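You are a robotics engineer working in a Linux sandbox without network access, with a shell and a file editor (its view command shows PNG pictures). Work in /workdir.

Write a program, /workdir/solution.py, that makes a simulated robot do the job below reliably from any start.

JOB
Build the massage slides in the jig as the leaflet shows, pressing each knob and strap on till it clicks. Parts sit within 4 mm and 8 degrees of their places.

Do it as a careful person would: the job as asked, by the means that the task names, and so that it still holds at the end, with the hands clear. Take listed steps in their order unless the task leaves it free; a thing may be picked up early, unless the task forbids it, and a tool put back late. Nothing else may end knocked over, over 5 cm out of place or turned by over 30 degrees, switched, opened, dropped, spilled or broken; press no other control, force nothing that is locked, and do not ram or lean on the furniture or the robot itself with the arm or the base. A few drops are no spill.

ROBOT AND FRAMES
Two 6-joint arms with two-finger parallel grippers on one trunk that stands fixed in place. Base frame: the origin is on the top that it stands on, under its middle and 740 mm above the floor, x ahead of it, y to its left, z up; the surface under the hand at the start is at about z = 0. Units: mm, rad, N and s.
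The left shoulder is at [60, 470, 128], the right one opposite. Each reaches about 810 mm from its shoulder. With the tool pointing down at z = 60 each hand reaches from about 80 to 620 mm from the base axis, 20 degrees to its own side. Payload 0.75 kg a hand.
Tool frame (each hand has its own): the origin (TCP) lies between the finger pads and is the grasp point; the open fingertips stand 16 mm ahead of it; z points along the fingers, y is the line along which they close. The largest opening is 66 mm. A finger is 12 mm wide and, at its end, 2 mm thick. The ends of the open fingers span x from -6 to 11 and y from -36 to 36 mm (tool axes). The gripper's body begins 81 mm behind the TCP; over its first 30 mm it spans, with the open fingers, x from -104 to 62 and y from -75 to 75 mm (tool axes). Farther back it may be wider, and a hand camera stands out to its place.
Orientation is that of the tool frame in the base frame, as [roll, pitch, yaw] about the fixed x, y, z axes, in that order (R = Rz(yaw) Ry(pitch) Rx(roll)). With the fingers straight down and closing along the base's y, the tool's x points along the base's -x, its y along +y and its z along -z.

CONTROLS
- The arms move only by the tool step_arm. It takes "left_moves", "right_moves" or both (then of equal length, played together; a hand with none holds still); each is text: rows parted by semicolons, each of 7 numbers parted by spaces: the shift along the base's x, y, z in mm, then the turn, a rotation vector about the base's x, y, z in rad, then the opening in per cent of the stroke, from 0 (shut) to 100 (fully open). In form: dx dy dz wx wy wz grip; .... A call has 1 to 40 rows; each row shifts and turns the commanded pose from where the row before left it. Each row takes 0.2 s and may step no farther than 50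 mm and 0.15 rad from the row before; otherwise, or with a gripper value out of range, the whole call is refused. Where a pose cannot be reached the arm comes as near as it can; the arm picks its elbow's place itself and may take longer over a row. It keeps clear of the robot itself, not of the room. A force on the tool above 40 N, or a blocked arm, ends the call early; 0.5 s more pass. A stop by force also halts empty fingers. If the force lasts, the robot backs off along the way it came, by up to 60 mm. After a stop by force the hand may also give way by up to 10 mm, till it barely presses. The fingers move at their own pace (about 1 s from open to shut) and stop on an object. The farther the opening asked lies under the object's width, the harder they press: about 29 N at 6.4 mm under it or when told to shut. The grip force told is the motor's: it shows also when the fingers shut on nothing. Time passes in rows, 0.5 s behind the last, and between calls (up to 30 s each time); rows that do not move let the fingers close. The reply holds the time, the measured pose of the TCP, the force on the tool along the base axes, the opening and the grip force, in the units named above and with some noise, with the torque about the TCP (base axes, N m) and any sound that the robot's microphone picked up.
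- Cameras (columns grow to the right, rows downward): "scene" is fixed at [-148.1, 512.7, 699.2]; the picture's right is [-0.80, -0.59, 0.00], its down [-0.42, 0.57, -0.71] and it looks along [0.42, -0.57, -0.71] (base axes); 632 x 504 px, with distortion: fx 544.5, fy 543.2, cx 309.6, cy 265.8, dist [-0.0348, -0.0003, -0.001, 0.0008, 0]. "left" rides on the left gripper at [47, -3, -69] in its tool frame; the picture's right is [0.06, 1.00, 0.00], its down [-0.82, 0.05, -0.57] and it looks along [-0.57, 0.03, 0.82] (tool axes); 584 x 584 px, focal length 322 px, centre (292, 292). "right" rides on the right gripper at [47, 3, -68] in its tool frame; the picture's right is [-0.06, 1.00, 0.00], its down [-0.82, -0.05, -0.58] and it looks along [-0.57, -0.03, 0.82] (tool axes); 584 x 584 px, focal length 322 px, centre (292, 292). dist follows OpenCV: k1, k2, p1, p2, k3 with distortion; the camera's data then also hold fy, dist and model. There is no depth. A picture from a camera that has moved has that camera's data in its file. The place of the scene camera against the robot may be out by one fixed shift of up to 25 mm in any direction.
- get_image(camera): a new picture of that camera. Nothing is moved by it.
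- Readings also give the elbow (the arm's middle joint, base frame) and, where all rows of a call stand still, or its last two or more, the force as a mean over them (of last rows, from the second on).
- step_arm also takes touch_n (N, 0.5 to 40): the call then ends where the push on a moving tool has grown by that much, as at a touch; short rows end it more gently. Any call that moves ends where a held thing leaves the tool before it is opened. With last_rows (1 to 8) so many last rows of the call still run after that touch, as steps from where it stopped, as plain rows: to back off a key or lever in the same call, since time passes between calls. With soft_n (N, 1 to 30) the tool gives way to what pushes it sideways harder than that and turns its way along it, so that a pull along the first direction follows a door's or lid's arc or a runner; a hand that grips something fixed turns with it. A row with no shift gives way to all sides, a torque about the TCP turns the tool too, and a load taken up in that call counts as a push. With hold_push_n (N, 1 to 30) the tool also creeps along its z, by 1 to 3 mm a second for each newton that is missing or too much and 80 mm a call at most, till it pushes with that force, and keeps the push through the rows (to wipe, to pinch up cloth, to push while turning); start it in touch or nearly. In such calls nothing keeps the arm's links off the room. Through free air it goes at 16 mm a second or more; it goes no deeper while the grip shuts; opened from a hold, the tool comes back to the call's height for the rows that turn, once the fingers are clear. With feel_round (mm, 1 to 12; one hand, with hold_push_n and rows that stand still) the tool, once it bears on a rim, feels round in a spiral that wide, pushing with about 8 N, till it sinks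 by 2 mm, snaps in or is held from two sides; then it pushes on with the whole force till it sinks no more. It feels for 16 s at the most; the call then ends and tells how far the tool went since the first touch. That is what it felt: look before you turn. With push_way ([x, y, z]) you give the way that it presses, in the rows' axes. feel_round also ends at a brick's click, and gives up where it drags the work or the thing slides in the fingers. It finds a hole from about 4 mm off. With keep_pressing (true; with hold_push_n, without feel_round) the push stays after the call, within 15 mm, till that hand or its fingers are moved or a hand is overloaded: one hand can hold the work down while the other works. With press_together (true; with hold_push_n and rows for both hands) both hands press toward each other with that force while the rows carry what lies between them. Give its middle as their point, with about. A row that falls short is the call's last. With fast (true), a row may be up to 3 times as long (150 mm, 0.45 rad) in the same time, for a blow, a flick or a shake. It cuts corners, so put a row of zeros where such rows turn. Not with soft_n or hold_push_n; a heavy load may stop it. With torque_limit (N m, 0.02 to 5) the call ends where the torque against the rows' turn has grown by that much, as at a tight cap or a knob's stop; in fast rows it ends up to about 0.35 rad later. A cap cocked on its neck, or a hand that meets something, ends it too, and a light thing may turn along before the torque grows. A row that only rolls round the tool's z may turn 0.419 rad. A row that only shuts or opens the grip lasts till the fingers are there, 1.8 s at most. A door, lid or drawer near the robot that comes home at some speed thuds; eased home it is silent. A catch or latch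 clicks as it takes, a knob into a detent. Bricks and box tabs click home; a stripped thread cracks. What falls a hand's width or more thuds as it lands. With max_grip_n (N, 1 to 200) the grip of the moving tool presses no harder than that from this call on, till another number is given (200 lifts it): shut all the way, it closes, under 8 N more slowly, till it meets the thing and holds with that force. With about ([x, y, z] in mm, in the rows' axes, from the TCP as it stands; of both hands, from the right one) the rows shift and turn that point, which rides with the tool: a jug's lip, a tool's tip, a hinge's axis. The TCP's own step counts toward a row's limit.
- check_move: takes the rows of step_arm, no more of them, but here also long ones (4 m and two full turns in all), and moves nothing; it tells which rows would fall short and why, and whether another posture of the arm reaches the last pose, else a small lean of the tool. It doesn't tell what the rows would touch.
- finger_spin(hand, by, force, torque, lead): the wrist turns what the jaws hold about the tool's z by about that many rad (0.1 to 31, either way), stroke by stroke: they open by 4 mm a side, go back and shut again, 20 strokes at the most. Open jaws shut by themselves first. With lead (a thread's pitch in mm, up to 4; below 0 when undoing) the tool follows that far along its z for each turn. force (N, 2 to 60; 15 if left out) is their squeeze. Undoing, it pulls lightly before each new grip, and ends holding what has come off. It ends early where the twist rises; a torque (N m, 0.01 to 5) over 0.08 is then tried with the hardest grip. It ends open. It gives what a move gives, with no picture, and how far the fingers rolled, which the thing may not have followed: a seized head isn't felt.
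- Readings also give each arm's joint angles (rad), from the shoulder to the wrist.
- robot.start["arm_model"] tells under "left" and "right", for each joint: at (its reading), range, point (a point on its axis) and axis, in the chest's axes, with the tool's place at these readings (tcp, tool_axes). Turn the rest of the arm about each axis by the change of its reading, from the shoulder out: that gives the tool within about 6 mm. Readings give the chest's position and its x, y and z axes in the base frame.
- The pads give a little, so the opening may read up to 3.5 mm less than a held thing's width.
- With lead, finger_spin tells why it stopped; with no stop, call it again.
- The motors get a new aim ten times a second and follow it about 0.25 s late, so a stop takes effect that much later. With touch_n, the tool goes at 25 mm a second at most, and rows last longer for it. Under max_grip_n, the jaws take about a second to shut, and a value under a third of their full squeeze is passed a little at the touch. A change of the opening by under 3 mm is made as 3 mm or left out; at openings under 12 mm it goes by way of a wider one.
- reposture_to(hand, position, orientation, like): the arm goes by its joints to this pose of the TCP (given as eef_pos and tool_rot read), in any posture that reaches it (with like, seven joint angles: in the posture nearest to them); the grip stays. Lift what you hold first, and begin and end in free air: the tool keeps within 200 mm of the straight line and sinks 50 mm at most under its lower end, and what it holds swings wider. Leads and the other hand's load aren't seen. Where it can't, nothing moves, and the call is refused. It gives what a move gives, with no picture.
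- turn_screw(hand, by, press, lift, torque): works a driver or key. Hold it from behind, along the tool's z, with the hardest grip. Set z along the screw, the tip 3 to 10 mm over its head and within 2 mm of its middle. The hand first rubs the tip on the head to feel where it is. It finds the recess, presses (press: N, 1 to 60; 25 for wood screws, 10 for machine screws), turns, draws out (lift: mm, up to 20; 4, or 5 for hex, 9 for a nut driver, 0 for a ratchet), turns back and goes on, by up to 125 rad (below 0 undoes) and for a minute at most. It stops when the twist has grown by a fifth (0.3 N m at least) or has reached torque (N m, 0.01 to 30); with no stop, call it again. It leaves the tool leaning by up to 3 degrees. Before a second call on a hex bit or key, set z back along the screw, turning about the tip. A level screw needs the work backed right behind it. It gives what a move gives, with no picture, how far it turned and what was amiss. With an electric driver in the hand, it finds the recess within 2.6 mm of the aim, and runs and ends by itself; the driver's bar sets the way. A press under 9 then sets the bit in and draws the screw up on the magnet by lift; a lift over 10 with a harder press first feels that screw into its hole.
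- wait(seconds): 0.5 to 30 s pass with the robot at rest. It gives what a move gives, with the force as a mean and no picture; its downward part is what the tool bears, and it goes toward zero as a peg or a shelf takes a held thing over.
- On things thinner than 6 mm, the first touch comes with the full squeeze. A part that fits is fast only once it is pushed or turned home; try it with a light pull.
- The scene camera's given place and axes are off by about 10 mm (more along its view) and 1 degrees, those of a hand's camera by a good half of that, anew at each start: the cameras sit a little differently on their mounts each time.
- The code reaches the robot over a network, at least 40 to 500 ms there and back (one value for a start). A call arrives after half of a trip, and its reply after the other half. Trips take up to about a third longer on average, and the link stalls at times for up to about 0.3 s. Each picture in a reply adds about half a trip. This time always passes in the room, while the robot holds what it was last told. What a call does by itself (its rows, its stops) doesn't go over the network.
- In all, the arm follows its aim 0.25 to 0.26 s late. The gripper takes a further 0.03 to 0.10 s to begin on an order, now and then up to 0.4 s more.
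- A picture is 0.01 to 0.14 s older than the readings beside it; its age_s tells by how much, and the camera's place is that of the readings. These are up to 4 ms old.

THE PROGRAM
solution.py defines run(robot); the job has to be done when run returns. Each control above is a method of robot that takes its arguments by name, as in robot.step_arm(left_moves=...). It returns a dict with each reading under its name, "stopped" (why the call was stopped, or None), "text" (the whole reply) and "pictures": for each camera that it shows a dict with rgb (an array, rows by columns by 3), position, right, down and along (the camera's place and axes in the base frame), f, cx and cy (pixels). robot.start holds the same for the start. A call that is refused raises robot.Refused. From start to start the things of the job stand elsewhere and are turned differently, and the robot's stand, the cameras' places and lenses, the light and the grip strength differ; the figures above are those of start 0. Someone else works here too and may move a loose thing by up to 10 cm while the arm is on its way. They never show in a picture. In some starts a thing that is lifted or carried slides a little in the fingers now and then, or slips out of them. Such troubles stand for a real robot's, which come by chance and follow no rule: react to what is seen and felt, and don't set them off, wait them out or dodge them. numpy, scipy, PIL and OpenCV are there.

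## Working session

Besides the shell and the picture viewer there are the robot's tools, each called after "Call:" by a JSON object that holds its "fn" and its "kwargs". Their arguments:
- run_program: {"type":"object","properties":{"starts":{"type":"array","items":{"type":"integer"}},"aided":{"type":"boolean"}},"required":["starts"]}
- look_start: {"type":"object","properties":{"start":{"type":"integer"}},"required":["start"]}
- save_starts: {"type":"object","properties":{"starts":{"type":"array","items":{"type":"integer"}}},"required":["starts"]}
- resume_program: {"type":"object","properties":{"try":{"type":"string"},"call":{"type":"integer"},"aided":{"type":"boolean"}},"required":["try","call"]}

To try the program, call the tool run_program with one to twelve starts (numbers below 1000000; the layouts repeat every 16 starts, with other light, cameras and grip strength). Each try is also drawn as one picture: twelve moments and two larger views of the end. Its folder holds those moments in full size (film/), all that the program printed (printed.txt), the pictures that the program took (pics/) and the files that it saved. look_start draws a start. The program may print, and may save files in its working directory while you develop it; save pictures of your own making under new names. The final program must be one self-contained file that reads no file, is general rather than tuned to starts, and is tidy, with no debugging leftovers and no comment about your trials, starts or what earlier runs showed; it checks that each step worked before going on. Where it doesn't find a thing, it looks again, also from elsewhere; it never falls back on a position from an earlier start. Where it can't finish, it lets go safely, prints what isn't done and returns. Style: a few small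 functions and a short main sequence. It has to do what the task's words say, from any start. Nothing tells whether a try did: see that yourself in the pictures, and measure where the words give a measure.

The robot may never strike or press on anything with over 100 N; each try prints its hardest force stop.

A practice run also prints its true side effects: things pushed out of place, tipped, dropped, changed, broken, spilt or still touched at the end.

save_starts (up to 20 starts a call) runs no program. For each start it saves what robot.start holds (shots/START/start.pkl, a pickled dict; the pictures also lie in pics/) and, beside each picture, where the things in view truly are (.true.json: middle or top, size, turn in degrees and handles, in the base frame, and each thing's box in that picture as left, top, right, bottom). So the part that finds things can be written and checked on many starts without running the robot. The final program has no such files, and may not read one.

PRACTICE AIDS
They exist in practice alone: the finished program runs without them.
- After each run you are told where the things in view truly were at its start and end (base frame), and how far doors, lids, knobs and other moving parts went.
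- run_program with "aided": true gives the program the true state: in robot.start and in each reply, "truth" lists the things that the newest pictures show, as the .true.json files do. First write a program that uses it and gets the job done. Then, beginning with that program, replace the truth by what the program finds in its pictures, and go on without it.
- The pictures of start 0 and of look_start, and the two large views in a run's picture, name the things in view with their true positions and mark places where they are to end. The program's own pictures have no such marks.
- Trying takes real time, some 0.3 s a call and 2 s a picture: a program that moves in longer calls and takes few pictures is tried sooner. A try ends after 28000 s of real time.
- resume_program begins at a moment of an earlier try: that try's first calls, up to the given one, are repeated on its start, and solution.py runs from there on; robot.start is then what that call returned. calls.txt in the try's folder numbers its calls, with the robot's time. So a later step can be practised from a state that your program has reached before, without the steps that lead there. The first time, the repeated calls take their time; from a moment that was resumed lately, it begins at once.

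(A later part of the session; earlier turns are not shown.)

```bash
cd /workdir; cat src/work.py
```

```text
# ---------------------------------------------------------------- handling a part

PADS = frame((2.5, 0, 11))
SHIFTS = [frame(p) for p in ((0, 0, 0), (5, 0, 0), (-5, 0, 0), (0, 0, 5))]
AIMS = [(0.5, 0), (1.3, 0), (0.5, 1), (0.5, -1), (-0.3, 0)]     # toward the shoulder (a push drags the hand out), and aside
PIVOTS = [PADS @ frame(R=rot(Y, a)) @ inv(PADS) for a in np.arange(-7, 8) * 0.07]


class Errand:
    """One arm takes a part and brings it to its place, or to a stop on the way there."""

    def __init__(self, bench, thing, hop):
        self.bench, self.thing, self.hop = bench, thing, hop
        self.arm, self.kind, self.origin = hop.arm, thing.kind, thing.pose
        self.held, self.measured = None, False      # the part's pose in the tool frame, and whether a picture gave it

    def others(self, but=None, above=0.0):
        """The shapes of the parts that may hide it in a picture: those that reach above a height."""
        return [t.shape for t in self.bench.all(STRAP, *KNOBS.values(), *SOLES.values()) if t is not but and t.at[2] > above]

    def find_lying(self, shot, shift):
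        """Bring the part's pose up to date. Gives the shift and turn from where it was thought to be."""
        shot = shot.without(self.others(self.thing, self.thing.at[2] - 12) + self.bench.backdrop(self.kind))
        found = refit(shot, self.kind, self.thing.pose, shift)
        if not agrees(found, self.kind) or self.kind in KNOBS.values() and self.thing.upright:
            for other in spot(shot, self.kind, self.thing.at, 15, max(self.bench.levels(self.thing.at, 0, self.thing)))[:1]:
                found = other if likelihood(other) > likelihood(found) + 0.1 else found
        LOG('  lying', self.kind.name, found.share, found.count, gap(self.thing.pose, found.pose), 'truth', near_truth(Thing(self.kind, found.pose)))
        KEEP(shot, 'lying', self.kind, found.pose)
        if found.share < min(0.65, self.kind.least) or found.count < 25:
            self.bench.lose(self.thing)
            raise Trouble('the %s is not where it was' % self.kind.name)
        change, self.thing.pose = gap(self.thing.pose, found.pose), found.pose
        return change

    def find_held(self):
        """Take a picture, and measure in it how the part sits in the fingers, in which it may have slid."""
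        def marks(s, T):
            return [(pts * scale[:3], tangents * scale[:3], *look) for pts, tangents, *look in kind.marks(s, T * scale)]

        def after(slide, rise, reaches):
            found = fit(view, shot.tool @ slide @ self.held, marks, (3, 1.5, rise, sway, sway, sway), reaches, shot.tool[:3, :3])
            inside = kind.solid.mask(view, found.pose * scale) * view.free > 0
            fill = likely[inside].sum() / (inside.sum() + 1)
            return found.share * min(1, fill / 0.9) ** 3 * min(1, found.count / enough), found.pose

        shot, kind, grip, scale = self.arm.look(), self.kind, self.hop.grip, np.ones(4)
        if not self.holds():
            raise Trouble('the %s has slipped out of the fingers' % kind.name)
        if grip.squashes is not None and shot.opening < 0.85 * grip.width:
            scale[grip.squashes] = max(0.47, shot.opening / grip.width)
        view, sway = shot.without(self.bench.backdrop(kind)), kind.sway if grip.final else 0.1
        enough = 22 if kind in KNOBS.values() else 50
        likely = (view.tone('tan') > 0) == kind.name.endswith('sole')
        merit, pose = after(frame(), 0.03, (4, 3, 2)) if self.measured else after(frame(), 2.5, (16, 12, 8, 5, 3, 2))
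        if merit < 0.68 or not grip.final:
            slides = [shift @ pivot for shift, pivot in product(SHIFTS, PIVOTS if sway > 1e-3 else [frame()])]
            other = max((after(slide, 2.5, (20, 16, 12, 8, 5, 3, 2)) for slide in slides), key=lambda f: f[0])
            LOG('  slid?', merit, other[0])
            merit, pose = other if other[0] > merit + 0.1 else (merit, pose)
        LOG('  held', merit, gap(self.held, inv(shot.tool) @ pose), (inv(shot.tool) @ pose)[:3, 3], 'open', self.arm.opening)
        KEEP(view, 'held', kind, pose, squash=(grip.squashes, grip.width))
        if merit > (0.55 if grip.final else 0.8):
            self.held, self.measured = inv(shot.tool) @ pose, True
        elif grip.final:
            raise Trouble('the %s does not sit well in the fingers' % kind.name)
        self.thing.pose = shot.tool @ self.held
        return shot

    def holds(self):
        return self.arm.grip == 0 and self.arm.opening > 0.3 * self.hop.grip.width

    def take(self):
        arm, thing, local = self.arm, self.thing, self.hop.local
        arm.grip = self.hop.grip.opening
        self.bench.go(arm, thing.pose @ local @ BACK, 3)
        change = self.find_lying(arm.look(), 8)
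        if norm(change[:3]) > 15 or norm(change[3:]) > 0.2:
            raise Trouble('the %s has been moved' % self.kind.name)
        arm.move(thing.pose @ local @ frame((0, 0, -22)), 2)
        arm.move(thing.pose @ local, 1.2)
        self.origin, self.held = thing.pose, inv(arm.pose) @ thing.pose
        arm.set_grip(0)
        LOG('  gripped', arm.opening, arm.force, gap(thing.pose @ local, arm.pose))
        if not self.holds():
            raise Trouble('the fingers shut beside the %s' % self.kind.name)
        arm.move(raised(arm.pose, 40), 6)
        self.find_held()

    def carry_over(self, pose, height):
        self.thing.pose = self.arm.pose @ self.held
        self.bench.go(self.arm, raised(pose, height) @ inv(self.held), 2.5, self.thing)

    def height_over(self, pose):
        return (self.arm.pose @ self.held)[2, 3] - pose[2, 3]

    def lower(self, pose, heights):
        """Go down in short steps, each of which makes up for the error of the one before, until the part bears."""
        for height in heights:
            q = self.arm.steer(raised(pose, height) @ inv(self.held), self.held[:3, 3])
            if not self.arm.follow([q], height > self.kind.entry):
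                raise Trouble('the %s was stopped on its way down' % self.kind.name)
            LOG('   down', height, (self.arm.pose @ self.held)[:3, 3] - pose[:3, 3], self.arm.force)
            if self.height_over(pose) > height + 3 and self.arm.force[2] > 7:
                return

    def release(self):
        """Open the fingers and draw back."""
        self.thing.pose = self.arm.pose @ self.held
        self.arm.relax()
        self.arm.set_grip(self.hop.grip.opening)
        with suppress(Trouble):
            self.arm.move(self.arm.pose @ BACK, 8)

    def set_down(self, pose):
        self.carry_over(pose, 35)
        self.find_held()
        self.lower(pose, (20, 14, 10, 6, 3, 0, -3))
        self.release()
        self.find_lying(self.arm.look(), 8)

    def find_base(self, shot, base):
        """Bring the pose of the jig or of a sole in it up to date."""
        def near(T):
            return fit(shot, T, base.kind.marks, [3] * 3 + [0.015] * 3, (12, 8, 5, 3, 2))

        shot = shot.without(self.others(base, base.at[2]))
        found = near(base.pose)
        if found.share < 0.85 and base is not self.bench.jig:
            starts = [frame((x, y, 0)) @ base.home for x, y in product((-4, 0, 4), repeat=2)]
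            found = max([found, *map(near, starts)], key=lambda f: f.share * f.count)
        LOG('  base', found.share, found.count, gap(base.pose, found.pose))
        KEEP(shot, 'base', base.kind, found.pose)
        if agrees(found, base.kind):
            base.pose = found.pose
        elif base is not self.bench.jig:
            raise Trouble('the %s is not seen under the %s' % (base.kind.name, self.kind.name))

    def put_in_place(self, base, seat):
        form = inv(base.pose @ seat) @ self.hop.target
        seat = seat @ min(self.kind.symmetries, key=lambda S: norm(gap(form, S)[3:]))
        self.carry_over(base.pose @ seat, self.kind.hovers[0])
        self.find_base(self.find_held(), base)
        if base is self.bench.jig:
            self.lay_in(base, seat)
        else:
            self.press_on(base, seat)
        self.thing.home = self.thing.pose

    def align(self, base, seat):
        """Hover just over the part's place and measure both in one picture. Gives the part's goal."""
        self.arm.move(raised(base.pose @ seat, self.kind.hovers[1]) @ inv(self.held), 1.5)
        self.find_base(self.find_held(), base)
        return base.pose @ seat

    def lay_in(self, jig, seat):
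        """Lower a sole into its pocket, and see that it lies flat in it."""
        goal = self.align(jig, seat)
        self.lower(goal, (10, 7.5, 4, 0, -3))
        self.release()
        shot, self.thing.pose = self.arm.look(), goal
        self.find_lying(shot, 4)
        seen = fit(shot.without(self.others()), jig.pose, jig_marks, [3] * 3 + [0.015] * 3, (8, 5, 3, 2))
        off = gap(seen.pose @ seat, self.thing.pose)
        LOG('  seated', seen.share, seen.count, off)
        if norm(off[:2]) > 4.5 or off[2] > 2.5 or norm(off[3:]) > 0.035:
            raise Trouble('the %s does not lie flat in its pocket' % self.kind.name)

    def press(self, goal):
        """Lower the part and push it on. False if it only stands on a rim."""
        arm, entry = self.arm, self.kind.entry
        self.lower(goal, (entry + 2.5, entry + 0.5, *np.arange(entry - 2, -1.5, -2.5)))
        for _ in range(10):
            entered = arm.clicked or self.height_over(goal) < entry - 2.5
            if arm.clicked or arm.force[2] > (27 if entered else 10):
                break
            arm.push(6)
            LOG('   push', (arm.pose @ self.held)[:3, 3] - goal[:3, 3], arm.force)
        return entered

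    def press_on(self, sole, seat):
        """Press a knob or strap on till it clicks, at a few aims in turn until it goes in."""
        arm, arm.heard = self.arm, ''
        for inward, aside in AIMS:
            goal = self.align(sole, seat)
            if self.press(frame(rot(Z, arm.q[0]) @ (-inward, aside, 0)) @ goal):
                break
            LOG('   rim', inward, aside)
        if not arm.clicked:
            raise Trouble('the %s did not click' % self.kind.name)
        self.release()
        self.thing.pose = goal
        if not arm.clicked:
            self.bench.lose(self.thing)
            raise Trouble('the %s came off again' % self.kind.name)

    def give_up(self, rise):
        """After trouble: lay a part that is still held back where it came from; else open and draw back."""
        if self.arm.grip == 0:
            self.arm.set_grip(0)
            if not self.holds():
                self.release()
                return self.bench.lose(self.thing)
            if self.arm.adrift:
                self.arm.take_aim()
            self.arm.move(raised(self.arm.pose, rise), 8)
            self.carry_over(self.origin, 35)
            self.lower(self.origin, (20, 15, 10, 6, 3, 0))
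            self.release()


# ---------------------------------------------------------------- the job

MOST_MOVES = 30
Step = namedtuple('Step', 'kind base seat')
STEPS = ([Step(kind, JIG, frame((POCKET_X * MIRROR[foot], 0, SOLE_HEIGHT))) for foot, kind in SOLES.items()]
         + [Step(KNOBS[colour], SOLES[foot], frame((x * MIRROR[foot], y, 0)))
            for colour, foot in product(KNOBS, SOLES) for x, y, c in PEGS if c == colour]
         + [Step(STRAP, sole, frame((0, SLOT_Y, 0))) for sole in SOLES.values()])


def choose(bench, steps):
    """The loose part to move next: one that may be in the way, else the one that makes all the ways short."""
    kind = steps[0].kind
    bench.hunt([kind], np.array([bench.jig.at] + [t.at for t in bench.misses if t.kind is kind])[-1:] * (1, 1, 0))
    loose = [t for t in bench.all(kind) if t.home is None]
    for thing in filter(bench.is_awkward, loose):
        return thing
    goals = [bench.all(step.base)[0].pose @ step.seat for step in steps if step.kind is kind]
    return loose[optimize.linear_sum_assignment([[norm(t.at - T[:3, 3]) ** 2 for t in loose] for T in goals])[1][0]]


def install(bench, steps):
    """Do the first of these steps, in as many moves and attempts as that takes."""
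    base, seat, failures = bench.all(steps[0].base)[0], steps[0].seat, 0
    for _ in range(MOST_MOVES):
        thing, errand = choose(bench, steps), None
        STATE(bench, len(STEPS) - len(steps))
        try:
            thing = bench.inspect(thing) if bench.is_awkward(thing) else thing
            errand = Errand(bench, thing, bench.plan(thing, base.pose @ seat, failures))
            errand.take()
            if errand.hop.last:
                return errand.put_in_place(base, seat)
            errand.set_down(errand.hop.target)
        except Trouble as why:
            print('Trying again: %s.' % why)
            LOG('TROUBLE', why)
            failures += 1
            if errand:
                persist(errand.give_up, 20, 40, 10)
    raise Trouble('a %s could not be put in its place' % steps[0].kind.name)


def run(robot):
    bench, steps = Bench(robot), list(STEPS)
    try:
        bench.get_to_know()
        while steps:
            install(bench, steps)
            del steps[0]
        print('Both slides are built.')
    except (Trouble, robot.Refused) as why:
        print('Stopped: %s. Not in place: %s.' % (why, ', '.join(step.kind.name for step in steps)))
    with suppress(Trouble, robot.Refused):
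        bench.leave()
```

```bash
cd /workdir; cat src/world.py
```

```text
# ---------------------------------------------------------------- the bench

SURVEY = [(170, 690, 0), (300, 660, 0), (260, 420, 0), (400, 480, -0.2), (400, 200, -0.2), (300, 170, 0), (170, 200, 0)]
UPRIGHT_YAWS = np.radians(np.arange(-130, -49, 4))
WORK_AREA = np.array([(25, -690), (720, 560)])      # x in the base frame, y counted from the jig


class Thing:
    """Something on the table: where it was last seen, and where it was put in its place (its home), if it was."""

    def __init__(self, kind, pose):
        self.kind, self.pose, self.home = kind, pose, None

    @property
    def at(self):
        return centre_of(self.kind, self.pose)

    @property
    def boxes(self):
        return [box(self.pose, *block) for block in self.kind.blocks]

    @property
    def upright(self):
        return self.pose[2, 2] > 0.9

    @property
    def shape(self):
        return self.kind.solid, self.pose


class Bench:
    """The two arms and all that is known about the table."""

    def __init__(self, robot):
        self.arms = [Arm(robot, side) for side in SHOULDER]
        self.jig = self.working = None
        self.things, self.shots, self.misses = [], [], []
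        self.dice = np.random.default_rng(0)

    def all(self, *kinds):
        return [t for t in self.things if any(t.kind is kind for kind in kinds)]

    def missing(self, kinds):
        return [kind for kind in kinds if len(self.all(kind)) < kind.count]

    def obstacles(self, but=None):
        return [TABLE] + [b for t in self.things if t is not but for b in t.boxes]

    def backdrop(self, kind):
        """The shapes against which a part's outline does not show."""
        if kind is not STRAP:
            return []
        return ([(rim, self.jig.pose) for rim in RIMS] + [(ARM_FOOT, frame(p * (1, 1, 0))) for p in SHOULDER.values()]
                + [(slot, sole.pose) for slot, sole in product(SLOTS, self.all(*SOLES.values()))]
                + [t.shape for t in self.all(STRAP) if t.home is not None])

    def in_work_area(self, pts):
        p = pts[..., :2] - (0, self.jig.at[1])
        return ((p > WORK_AREA[0]) & (p < WORK_AREA[1])).all(-1)

    def levels(self, point, spread=0.0, but=None):
        """The heights of all that a small part could lie on, within some way of a point."""
        return {0} | {round(t.pose[2, 3] + high[2]) for t in self.all(JIG, TRAY, *SOLES.values()) if t is not but
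                      for (_, high), (B, half) in zip(t.kind.blocks, t.boxes)
                      if (abs(apply(B, point)) < half + spread)[:2].all()}

    def is_awkward(self, thing):
        """Whether it is a knob that has fallen over, or that lies where it may be leaning on something."""
        if thing.kind not in KNOBS.values():
            return False
        around = apply(thing.pose, moved(circle(0, 0, thing.kind.balls[0][3] + 1)[0], z=2))
        return not thing.upright or thing.pose[2, 3] > 6 or distance(around, self.obstacles(thing)).min() < 0

    def go(self, arm, goal, within=6.0, load=None):
        """Take one arm to a pose, with the other one out of its way. `load` is the part that it holds."""
        if self.working not in (None, arm):
            self.park(self.working)
        self.working = arm
        if arm.adrift:
            arm.take_aim()
        balls = hand_balls(max(arm.opening, arm.grip))
        if load:
            carried = np.array(load.kind.balls, float)
            carried[:, :3] = apply(inv(arm.pose) @ load.pose, carried[:, :3])
            balls = np.vstack([balls, carried])
        arm.run(route(arm, goal, balls, self.obstacles(load)), within)

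    def park(self, arm):
        self.go(arm, frame((280, -MIRROR[arm.side] * 620, 320), tool_down(0)), 20)
        self.working = None

    def leave(self):
        """Set down whatever is still held, right where it is, and take the hand away."""
        arm = self.working
        if arm and arm.grip == 0:
            arm.send(arm.line(arm.pose, raised(arm.pose, 18 - arm.pose[2, 3])), touch_n=6)
            arm.set_grip(FULL_OPENING)
        if arm:
            persist(self.park, arm, arm)

    def look_from(self, arm, T):
        arm.grip = FULL_OPENING
        with suppress(Trouble):
            self.go(arm, T, 12)
        return arm.look()

    def look_at(self, point, distances=(240, 300)):
        """A picture of a place, from one of the easier viewpoints."""
        choices = []
        for arm in self.arms:
            views, lean = viewpoints(arm, point, distances, self.obstacles())
            cost = 3 * lean + abs(arm.joints(views)) @ (0, 0, 0, 1, 0, 0.4) + 0.6 * (arm is not self.working)
            choices += zip(cost + views[:, 2, 3] / 150 + self.dice.random(len(cost)), [arm] * len(cost), views)
        if choices:
            return self.look_from(*min(choices, key=lambda c: c[0])[1:])

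    def collect(self, kind, sights):
        """Add the parts of a kind that are new in some pictures. `sights` holds (picture, place, spread)."""
        fits = []
        for shot, near, spread in sights:
            view = shot.without([t.shape for t in self.all(kind, LEAFLET)] + self.backdrop(kind))
            if kind in KNOBS.values():
                fits += [f for level in self.levels(near, spread) for f in spot(view, kind, near, spread, level)
                         if max(self.levels(centre_of(kind, f.pose))) == level]
            else:
                fits += spot(view, kind, near, spread)
                if not fits and kind in PARTS and spread < 200:
                    fits += spot_propped(view, kind, near, spread)
        for found in sorted(fits, key=lambda f: -f.count * f.share ** 3):
            new = Thing(kind, found.pose)
            taken = ROBOT + [b for t in self.all(kind) for b in t.boxes]
            doubts = sum(t.kind is kind and norm(t.at - new.at) < 15 for t in self.misses)
            if self.missing([kind]) and self.in_work_area(new.at) and distance(new.at, taken) > 5 and doubts < 2:
                self.things.append(new)
                LOG('  found', kind.name, new.at, 'up', new.pose[2, 2], found.share, found.count, 'truth', near_truth(new))

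    def hunt(self, kinds, hints):
        """Look at the hinted places, then at ever farther ones, until no part of those kinds is missing."""
        grid = [np.array((x, y + self.jig.at[1], 0)) for x in (100, 250, 400, 550) for y in range(-600, 501, 180)]
        grid.sort(key=lambda p: norm(p - hints).min())
        for count in (4, len(grid), len(grid)):
            for point in [*hints, *hints, *grid[:count]]:
                if not self.missing(kinds):
                    return
                LOG('  hunt', [k.name for k in self.missing(kinds)], point)
                shot = self.look_at(point)
                KEEP(shot, 'hunt', self.missing(kinds)[0], frame(point))
                for kind in self.missing([*kinds, *(t.kind for t in self.misses)]) if shot else []:
                    self.collect(kind, [(shot, point, 170)])
            self.misses = []
        if self.missing(kinds):
            raise Trouble('a %s was not found' % self.missing(kinds)[0].name)

    def lose(self, thing):
        self.things.remove(thing)
        self.misses.append(thing)

    def inspect(self, knob):
        """Find a knob and its loose neighbours anew from close above, where it shows how they lie. Gives the knob."""
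        shot = self.look_at(knob.at, (150, 180, 220))
        if not shot:
            raise Trouble('a %s lies out of reach' % knob.kind.name)
        near = [t for t in self.all(*KNOBS.values()) if t.home is None and norm(t.at - knob.at) < 45]
        self.things = [t for t in self.things if t not in near]
        for kind in self.missing(KNOBS.values()):
            self.collect(kind, [(shot, knob.at, 56)])
        self.misses += [t for t in near if self.missing([t.kind])]
        again = [t for t in self.all(knob.kind) if t.home is None and norm(t.at - knob.at) < 30]
        KEEP(shot, 'inspect', knob.kind, again[0].pose if again else knob.pose)
        if not again:
            raise Trouble('the %s is not where it was' % knob.kind.name)
        return min(again, key=lambda t: norm(t.at - knob.at))

    def survey(self, height):
        """Look over the whole table with each hand's camera, and find the jig."""
        self.park(self.arms[1])
        self.shots = []
        for arm in self.arms:
            shots = [self.look_from(arm, frame((x, -MIRROR[arm.side] * y, height), tool_down(0, lean))) for x, y, lean in SURVEY]
            arm.learn_camera(shots)
            self.shots += shots
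        self.find_jig()

    def recalibrate(self):
        self.jig.pose = calibrate(self.arms, self.jig.pose)
        for shot in self.shots:
            shot.develop()

    def find_jig(self):
        fits = [f for shot in self.shots for f in spot_jig(shot, (330, 0), 520)]
        if not fits:
            raise Trouble('the jig was not found')
        self.jig = Thing(JIG, max(fits, key=lambda f: f.count).pose)
        self.things = [self.jig]
        for found in fits:
            if norm(found.pose[:3, 3] - self.jig.at) < 150:
                note(found.shot, JIG, found.pose)
        for shot, kind in product(self.shots, SOLES.values()):
            for found in spot(shot, kind, *sight_of(shot)[1:]):
                note(shot, kind, found.pose, SOLE_HEIGHT)
        self.recalibrate()

    def find_leaflet(self):
        shots = [s for s in self.shots if np.isnan([seen.level for seen in s.arm.sightings]).any()]
        score, T = search(shots, LEAFLET_PROBES, apply(self.jig.pose, (0, 220, 0)), 170, UPRIGHT_YAWS, 5)[0]
        best = max((fit(s, T, leaflet_marks, [15, 15, 3, 0.01, 0.01, 0.06], (10, 8, 5, 3, 2)) for s in shots),
                   key=lambda f: f.count * f.share)
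        self.things.append(Thing(LEAFLET, (best.pose if agrees(best, LEAFLET) else T) @ LEAFLET_FACE))

    def calibrate_on(self, arm, thing, count):
        """Look at the jig or a sole from postures that differ as much as they can."""
        views, lean = viewpoints(arm, thing.at, (240, 320, 420), self.obstacles())
        q = arm.joints(views)
        easy = (abs(q[:, 5]) < 2.0) & (abs(q[:, 3]) < 0.7) & (views[:, 2, 3] < 330)
        views, q, lean = views[easy], q[easy], lean[easy]
        taken, picks = [s.q for s in arm.sightings] or [arm.q], []
        for _ in range(min(count, len(views))):
            picks.append((norm((q[:, None] - taken) * (2, 2, 2, 1.5, 1, 0.6)).min(1) - lean).argmax())
            taken.append(q[picks[-1]])
        for i in sorted(picks, key=lambda i: q[i, 5]):
            shot = self.look_from(arm, views[i])
            self.shots.append(shot)
            for found in spot_jig(shot, thing.at, 100) if thing is self.jig else spot(shot, thing.kind, thing.at, 140):
                note(shot, thing.kind, found.pose, np.nan if thing is self.jig else SOLE_HEIGHT)
        self.recalibrate()
        LOG('calibrated', arm.side, thing.kind.name, len(picks), len(arm.sightings), self.jig.pose[:2, 3], np.degrees(arm.errors[:6]), arm.errors[6:9], np.degrees(arm.errors[9:]))

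    def take_stock(self, kinds):
        """Find the large parts anew, in the pictures so far and, if need be, in more."""
        self.things = self.all(JIG, LEAFLET)
        for kind in kinds:
            self.collect(kind, [sight_of(shot) for shot in self.shots])
        self.hunt(kinds, apply(self.jig.pose, [(400, 0, 0), (-400, 0, 0)]))

    def get_to_know(self):
        persist(self.survey, 330, 290, 310)
        self.find_leaflet()
        self.take_stock(SOLES.values())
        for arm in self.arms[::-1]:
            self.calibrate_on(arm, self.jig, 5)
            self.calibrate_on(arm, min(self.all(*SOLES.values()), key=lambda t: norm(t.at - SHOULDER[arm.side])), 3)
        self.take_stock([*SOLES.values(), TRAY, STRAP])
        self.hunt(KNOBS.values(), np.array([t.at for t in self.all(TRAY)]))

    def free_stops(self, thing):
        """Poses in which a part could be laid down on the bare table, no farther from upright than it is now."""
        kind, boxes = thing.kind, self.obstacles(thing)[1:] + ROBOT
        spots = np.array([[(x, y + self.jig.at[1], 0)] for x in range(70, 480, 40) for y in range(-520, 441, 40)])
        poses = np.concatenate([frame(spots, rot(Z, turns(min(12, len(rest.yaws))))).reshape(-1, 4, 4) @ pose
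                                for rest in kind.rests for pose in rest.poses if pose[2, 2] > thing.pose[2, 2] - 0.5])
        balls = np.array(kind.balls, float)
        poses = poses[self.in_work_area(apply(poses, balls[:, :3]) - (25, 0, 0)).all(1)]
        poses = poses[clearance(poses, balls, boxes) > 22]
        return self.dice.permutation(poses)[:700]

    def plan(self, thing, goal, failures):
        """The next move of a part: straight to its goal where that is easy, else by way of the best stops."""
        ends, boxes, direct = np.array([thing.pose, goal]), self.obstacles(thing), not self.is_awkward(thing)
        hop = direct and first_hop(self.arms, thing.kind, ends, boxes, failures)
        if not hop or hop.cost > 5:
            hop = first_hop(self.arms, thing.kind, np.vstack([ends, self.free_stops(thing)]), boxes, failures, direct)
        if not hop:
            raise Trouble('no way was found for a %s' % thing.kind.name)
        return hop


def sight_of(shot):
    """A picture with the place that it shows best, and how far round it."""
    return shot, shot.on_plane(shot.centre * (1, 0.65), 0), int(shot.pose[2, 3])


def spot_jig(shot, near, spread):
    score, T = search([shot], JIG_PROBES, near, spread, UPRIGHT_YAWS, JIG.cell)[0]
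    found = score > 0.2 and fit(shot, raised(T, JIG_HEIGHT), jig_marks, [15] * 3 + [0.06] * 3, (10, 10, 6, 4, 3, 2))
    return [found] if found and found.share > 0.7 else []
```

```bash
cd /workdir; cat src/kin.py src/vis.py
```

```text
from collections import namedtuple
from contextlib import suppress
from copy import copy
from itertools import product

import cv2
import numpy as np
from scipy import ndimage, optimize
from scipy.spatial.transform import Rotation

# ---------------------------------------------------------------- geometry (all of it also takes stacks of poses)

X, Y, Z = range(3)


def rot(axis, angle):
    R = np.zeros(np.shape(angle) + (3, 3))
    i, j = (axis + 1) % 3, (axis + 2) % 3
    R[..., axis, axis] = 1
    R[..., i, i] = R[..., j, j] = np.cos(angle)
    R[..., j, i], R[..., i, j] = np.sin(angle), -np.sin(angle)
    return R


def turn(vec):
    return Rotation.from_rotvec(vec).as_matrix()


def turn_of(R):
    return Rotation.from_matrix(R).as_rotvec()


def frame(p=(0, 0, 0), R=np.eye(3)):
    T = np.zeros(np.broadcast_shapes(np.shape(p)[:-1], np.shape(R)[:-2]) + (4, 4))
    T[..., :3, :3], T[..., :3, 3], T[..., 3, 3] = R, p, 1
    return T


def inv(T):
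    return np.linalg.inv(T)


def apply(T, pts):
    return np.asarray(pts, float) @ np.swapaxes(T[..., :3, :3], -1, -2) + (T[:3, 3] if T.ndim == 2 else T[..., None, :3, 3])


def nudge(x):
    return frame(x[..., :3], turn(x[..., 3:]))


def gap(A, B):
    """The shift and turn that lead from pose A to pose B, in A's axes."""
    D = inv(A) @ B
    return np.concatenate([D[..., :3, 3], turn_of(D[..., :3, :3])], -1)


def raised(T, height):
    return frame((0, 0, height)) @ T


def yaw_of(T):
    return np.arctan2(T[..., 1, 0], T[..., 0, 0])


def norm(v):
    return np.linalg.norm(v, axis=-1)


def tool_down(yaw, lean=0.0):
    """Fingers down; the camera looks toward `yaw`; a positive lean swings it toward the vertical."""
    return rot(Z, yaw) @ rot(Y, lean) @ np.diag([-1.0, 1.0, -1.0])


# ---------------------------------------------------------------- arm kinematics

UPPER_ARM, FOREARM, HAND = 305.9, 300.0, 199.7
SHOULDER = {'left': np.array([60.0, 470.0, 128.0]), 'right': np.array([60.0, -470.0, 128.0])}
WRIST_TO_TOOL = np.array([[0, 0, 1.0], [0, 1.0, 0], [-1.0, 0, 0]])


def forward(side, q):
    """Tool pose for joints (waist, upper-arm rise, elbow bend, forearm roll, wrist bend, wrist roll)."""
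    upper = rot(Z, q[..., 0]) @ rot(Y, -q[..., 1])
    fore = upper @ rot(Y, q[..., 2])
    hand = fore @ rot(X, q[..., 3]) @ rot(Y, q[..., 4]) @ rot(X, q[..., 5])
    return frame(SHOULDER[side] + UPPER_ARM * upper[..., 0] + FOREARM * fore[..., 0] + HAND * hand[..., 0],
                 hand @ WRIST_TO_TOOL)


def inverse(side, T):
    """Joints for a tool pose, with the elbow up; for a pose that is too far, those of the straight arm."""
    hand = T[..., :3, :3] @ WRIST_TO_TOOL.T
    d = T[..., :3, 3] - HAND * hand[..., 0] - SHOULDER[side]
    c = np.clip((norm(d) ** 2 - UPPER_ARM ** 2 - FOREARM ** 2) / (2 * UPPER_ARM * FOREARM), -1, 1)
    waist, bend = np.arctan2(d[..., 1], d[..., 0]), np.arccos(c)
    rise = np.arctan2(d[..., 2], norm(d[..., :2])) + np.arctan2(FOREARM * np.sin(bend), UPPER_ARM + FOREARM * c)
    W = rot(Y, rise - bend) @ rot(Z, -waist) @ hand
    return np.stack([waist, rise, bend, np.arctan2(W[..., 1, 0], -W[..., 2, 0]),
                     np.arccos(np.clip(W[..., 0, 0], -1, 1)), np.arctan2(W[..., 0, 1], W[..., 0, 2])], -1)


# ---------------------------------------------------------------- pictures and model fitting

BRIGHT, DARK, WARM = (1 / 3, 1 / 3, 1 / 3), (-1 / 3, -1 / 3, -1 / 3), (1, 0, -1)
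ANY_CHANGE = np.eye(3) - 0.2
TONES = {       # conditions on a pixel's shares of red, green and blue, on its brightness and on that around it
    'tan': lambda r, g, b, v, around: [(r - b - 0.27) / 0.1, (g - 0.75) / 0.08, (r - g - 0.05) / 0.05],
    'dark': lambda r, g, b, v, around: [(85 - v) / 20, (0.35 - abs(r - b)) / 0.1],
    'red': lambda r, g, b, v, around: [(r - g - 0.6) / 0.2, (0.25 - g + b) / 0.1],
    'green': lambda r, g, b, v, around: [(g - r - 0.3) / 0.15],
    'white': lambda r, g, b, v, around: [(0.04 - b + r) / 0.04, (0.2 - r + b) / 0.05, (v - 120) / 25, (v - around) / 4],
    'tray': lambda r, g, b, v, around: [(b - r - 0.06) / 0.04, (0.4 - b + r) / 0.1, (v - 75) / 15, (175 - v) / 15]}
Fit = namedtuple('Fit', 'pose share count weight shot')


class Shot:
    """A hand camera's picture, balanced so that the table looks grey, with the camera's pose in the base frame."""

    def __init__(self, pic, arm, q):
        self.arm, self.q, self.opening, self.raw = arm, q, arm.opening, pic['rgb']
        self.f, self.centre = pic['f'], np.array([pic['cx'], pic['cy']]) - 0.5
        self.develop()

    def develop(self):
        """Apply what is known by now about the arm and its camera."""
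        self.tool = self.arm.true_pose(self.q)
        self.pose = self.tool @ self.arm.mount
        self.free = np.ones(self.raw.shape[:2], np.uint8)
        for s in (-1, 1):
            corners = self.pixels(self.tool, finger_points(self.opening, s)).astype(np.int32)
            cv2.fillConvexPoly(self.free, cv2.convexHull(corners), 0)
        self.free = cv2.erode(self.free, np.ones((7, 7), np.uint8), borderValue=0)
        self.rgb = self.raw / np.float32(self.arm.white)
        self.rgb *= 185 / np.percentile(self.rgb[self.free > 0][::7].mean(1), 80)

    def without(self, shapes):
        """The same picture with some (solid, pose) left out."""
        other = copy(self)
        hidden = sum((solid.mask(self, T) for solid, T in shapes), np.zeros_like(self.free))
        other.free = self.free * (cv2.dilate(hidden, np.ones((7, 7), np.uint8)) == 0)
        return other

    def tone(self, name):
        """How far each pixel is of that tone, from -1 to 1; 0 where the fingers are in the way."""
        rgb = cv2.GaussianBlur(self.rgb, (0, 0), 1.0)
        v = rgb.mean(2)
        around = ndimage.uniform_filter(v, int(28 * self.f / self.pose[2, 3]))
        conditions = TONES[name](*np.moveaxis(rgb, 2, 0) / (v + 8), v, around)
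        return (np.clip(np.min(conditions, 0), -1, 1) * self.free).astype(np.float32)

    def pixels(self, T, pts):
        """Pixels of points given in the frame T."""
        p = apply(inv(self.pose) @ T, pts)
        return np.clip(p[..., :2] / np.maximum(p[..., 2:], 1.0) * self.f + self.centre, -3e3, 3e3)

    def at(self, image, uv, border=cv2.BORDER_REPLICATE):
        uv = uv.astype(np.float32)
        return cv2.remap(image, uv[..., 0], uv[..., 1], cv2.INTER_LINEAR, borderMode=border)

    def sees(self, uv):
        u, v = np.moveaxis(np.rint(uv).astype(int).clip(0, np.array(self.free.shape[::-1]) - 1), -1, 0)
        return self.free[v, u] > 0

    def on_plane(self, uv, z):
        ray = self.pose[:3, :3] @ np.r_[(np.asarray(uv) - self.centre) / self.f, 1]
        return self.pose[:3, 3] + ray * (z - self.pose[2, 3]) / min(ray[2], -1e-3)

    def from_above(self, image, z, xs, ys):
        """The image as it would lie on the level z, on a grid of x (rows) and y (columns)."""
        pts = np.stack(np.broadcast_arrays(xs[:, None], ys[None], z), -1)
        return self.at(image, self.pixels(np.eye(4), pts), cv2.BORDER_CONSTANT)


class Solid:
    """A closed surface, given as a grid of points that wraps round in both directions."""

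    def __init__(self, grid, spacing=2.5):
        self.grid = g = np.asarray(grid, float)
        self.quads = np.stack([g, np.roll(g, -1, 0), np.roll(g, (-1, -1), (0, 1)), np.roll(g, -1, 1)], 2)
        self.normals = np.cross(self.quads[:, :, 2] - self.quads[:, :, 0], self.quads[:, :, 3] - self.quads[:, :, 1])
        self.spacing = spacing

    def mask(self, shot, T):
        mask = np.zeros(shot.free.shape, np.uint8)
        ahead = (apply(inv(shot.pose) @ T, self.quads)[..., 2] > 20).any(2)
        for quad in (shot.pixels(T, self.quads[ahead & (norm(self.normals) > 1e-6)]) * 8).astype(np.int32):
            cv2.fillConvexPoly(mask, quad, 1, shift=3)
        return mask

    def contour(self, shot, T):
        """Points and tangents of the outline as seen, running so that the inside is on the first side."""
        eye = (inv(T) @ shot.pose)[:3, 3]
        front = ((eye - self.quads.mean(2)) * self.normals).sum(2) > 1e-9
        a, b = [], []
        for axis in (0, 1):
            edge = front != np.roll(front, 1, axis)
            a.append(self.grid[edge])
            b.append(np.roll(self.grid, -1, 1 - axis)[edge])
        a, b = np.vstack(a), np.vstack(b)
        pts, tangents = along_segments(a, b, self.spacing)
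        uv, normal = image_normals(shot, T, pts, tangents)
        mask = self.mask(shot, T)
        first, second = (shot.at(mask, (uv + s * normal)[None])[0] > 0 for s in (-2, 2))
        keep = first != second
        return pts[keep], (tangents * np.where(first, 1, -1)[:, None])[keep]


def along_segments(a, b, spacing):
    count = np.ceil(np.linalg.norm(b - a, axis=1) / spacing - 0.05).astype(int)
    i = np.repeat(np.arange(len(a)), count)
    t = (np.arange(len(i)) - np.repeat(np.cumsum(count) - count, count) + 0.5) / count[i]
    d = (b - a)[i]
    return a[i] + t[:, None] * d, d / np.linalg.norm(d, axis=1)[:, None]


def along_loop(loop, spacing):
    return along_segments(loop, np.roll(loop, -1, 0), spacing)


def image_normals(shot, T, pts, tangents):
    """Pixels and unit normals; the normals point outward for a loop that runs anticlockwise as seen."""
    uv = shot.pixels(T, pts)
    d = shot.pixels(T, pts + 0.1 * tangents) - uv
    return uv, np.c_[-d[:, 1], d[:, 0]] / (np.linalg.norm(d, axis=1)[:, None] + 1e-9)


def find_marks(shot, T, pts, tangents, weights, is_line, reach):
    """Look across each model point for a dark line, or for an edge where the weighted colour falls outward.

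    With a matrix of weights, any change of colour counts as an edge."""
    uv, normal = image_normals(shot, T, pts, tangents)
    seen = shot.sees(uv - 3 * normal) & shot.sees(uv + 3 * normal)
    pts, uv, normal = pts[seen], uv[seen], normal[seen]
    if not len(pts):
        return pts, uv, normal, np.zeros(0, bool)
    step = np.arange(-reach - 4, reach + 4.1, 0.5)
    line = uv[:, None] + step[None, :, None] * normal[:, None]
    side = (normal[:, ::-1] * [1, -1])[:, None]
    rgb = sum(shot.at(shot.rgb, line + k * side) for k in (-1, 0, 1)) / 3
    level = ndimage.maximum_filter1d(rgb.mean(2), 11, axis=1) + 10
    tone = rgb @ np.float32(weights)
    slope = ndimage.gaussian_filter1d(tone, 2.0, axis=1, order=2 if is_line else 1)
    signal = (norm(slope) if slope.ndim == 3 else slope if is_line else -slope) / level
    if is_line:
        before, after = (np.roll(tone, k, 1) - tone for k in (-6, 6))
        signal *= ndimage.maximum_filter1d(np.minimum(before, after) > 0.35 * np.maximum(before, after), 3, axis=1)
    weak = 0.0015 if is_line else 0.008
    signal = (signal * shot.sees(line))[:, 7:-7]
    i = np.clip((signal * (1 - 0.4 * (step[7:-7] / reach) ** 2)).argmax(1), 1, signal.shape[1] - 2)
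    rows = np.arange(len(pts))
    for _ in range(2):
        i = np.clip(i + np.sign(signal[rows, i + 1] - signal[rows, i - 1]).astype(int)
                    * (np.maximum(signal[rows, i + 1], signal[rows, i - 1]) > signal[rows, i]), 1, signal.shape[1] - 2)
    a, b, c = (signal[rows, i + k] for k in (-1, 0, 1))
    shift = step[7:-7][i] + 0.25 * np.clip((a - c) / np.minimum(a - 2 * b + c, -1e-9), -1, 1)
    return pts, uv + shift[:, None] * normal, normal, (b >= a) & (b >= c) & (b > weak)


def fit(shot, T, marks, leeway, reaches, axes=np.eye(3)):
    """Refine the pose T of a model. `leeway` holds the spread allowed in shift along and turn about `axes`.

    Gives the pose, the share of the visible marks that agree with it, how many do, and how firmly they fix it."""
    start = T
    root = np.kron(np.eye(2), T[:3, :3].T @ axes) / leeway
    stiff = root @ root.T
    for reach in reaches:
        found = [find_marks(shot, T, *m, reach) for m in marks(shot, T) if len(m[0])]
        if sum(f[3].sum() for f in found) < 6:
            return Fit(start, 0.0, 0, None, shot)
        pts, goal, normal, ok = (np.concatenate(x) for x in zip(*found))
        for scale in reach * np.array([0.6, 0.35, 0.2, 0.15]):
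            C = inv(shot.pose) @ T
            p = apply(C, pts)
            miss = ((goal - shot.pixels(T, pts)) * normal).sum(1)
            g = np.c_[normal, -(normal * p[:, :2]).sum(1) / p[:, 2]] * shot.f / p[:, 2:] @ C[:3, :3]
            J = np.c_[g, np.cross(pts, g)]
            w = ok / (1 + (miss / (scale + 0.2)) ** 2) ** 2 / (1 + reach / 4) ** 2
            weight = J.T @ (w[:, None] * J) + stiff
            T = T @ nudge(np.linalg.solve(weight, J.T @ (w * miss) - stiff @ gap(start, T)))
    good = ok & (abs(miss) < np.maximum(1.2, 0.7 * shot.f / p[:, 2]))
    return Fit(T, good.mean(), int(good.sum()), weight, shot)


def search(shots, probes, near, spread, yaws, cell, count=1):
    """Slide and turn a pattern over the table. `probes` holds (tone, points on one level, weight).

    Gives the best few (score, pose); a pattern that is wholly in view and right scores 1."""
    half = int(max(norm(pts[:, :2]).max() for _, pts, _ in probes) / cell) + 1
    steps = cell * np.arange(-half - spread // cell, half + spread // cell + 1)
    tones = {name: [np.dstack([s.tone(name), s.free]) for s in shots] for name in {p[0] for p in probes}}
    views = [sum(s.from_above(tone, pts[0, 2], near[0] + steps, near[1] + steps) for s, tone in zip(shots, tones[name]))
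             for name, pts, _ in probes]
    views = [view[..., 0] / np.maximum(view[..., 1], 1) for view in views]
    scores = np.zeros((len(yaws), len(steps) - 2 * half, len(steps) - 2 * half), np.float32)
    for (k, yaw), (view, (_, pts, weight)) in product(enumerate(yaws), zip(views, probes)):
        kernel = np.zeros((2 * half + 1,) * 2, np.float32)
        np.add.at(kernel, tuple((np.rint(pts @ rot(Z, yaw).T / cell).astype(int) + half).T[:2]), weight / len(pts))
        scores[k] += cv2.matchTemplate(view, kernel, cv2.TM_CCORR)
    scores /= sum(abs(p[2]) for p in probes)
    best, found = scores.max(0), []
    for _ in range(count):
        i, j = np.unravel_index(best.argmax(), best.shape)
        place = (near[0] + steps[half + i], near[1] + steps[half + j], 0)
        found.append((float(best[i, j]), frame(place, rot(Z, yaws[scores[:, i, j].argmax()]))))
        best[np.hypot(*np.ogrid[-i:len(best) - i, -j:len(best) - j]) < half] = -1
    return found
```

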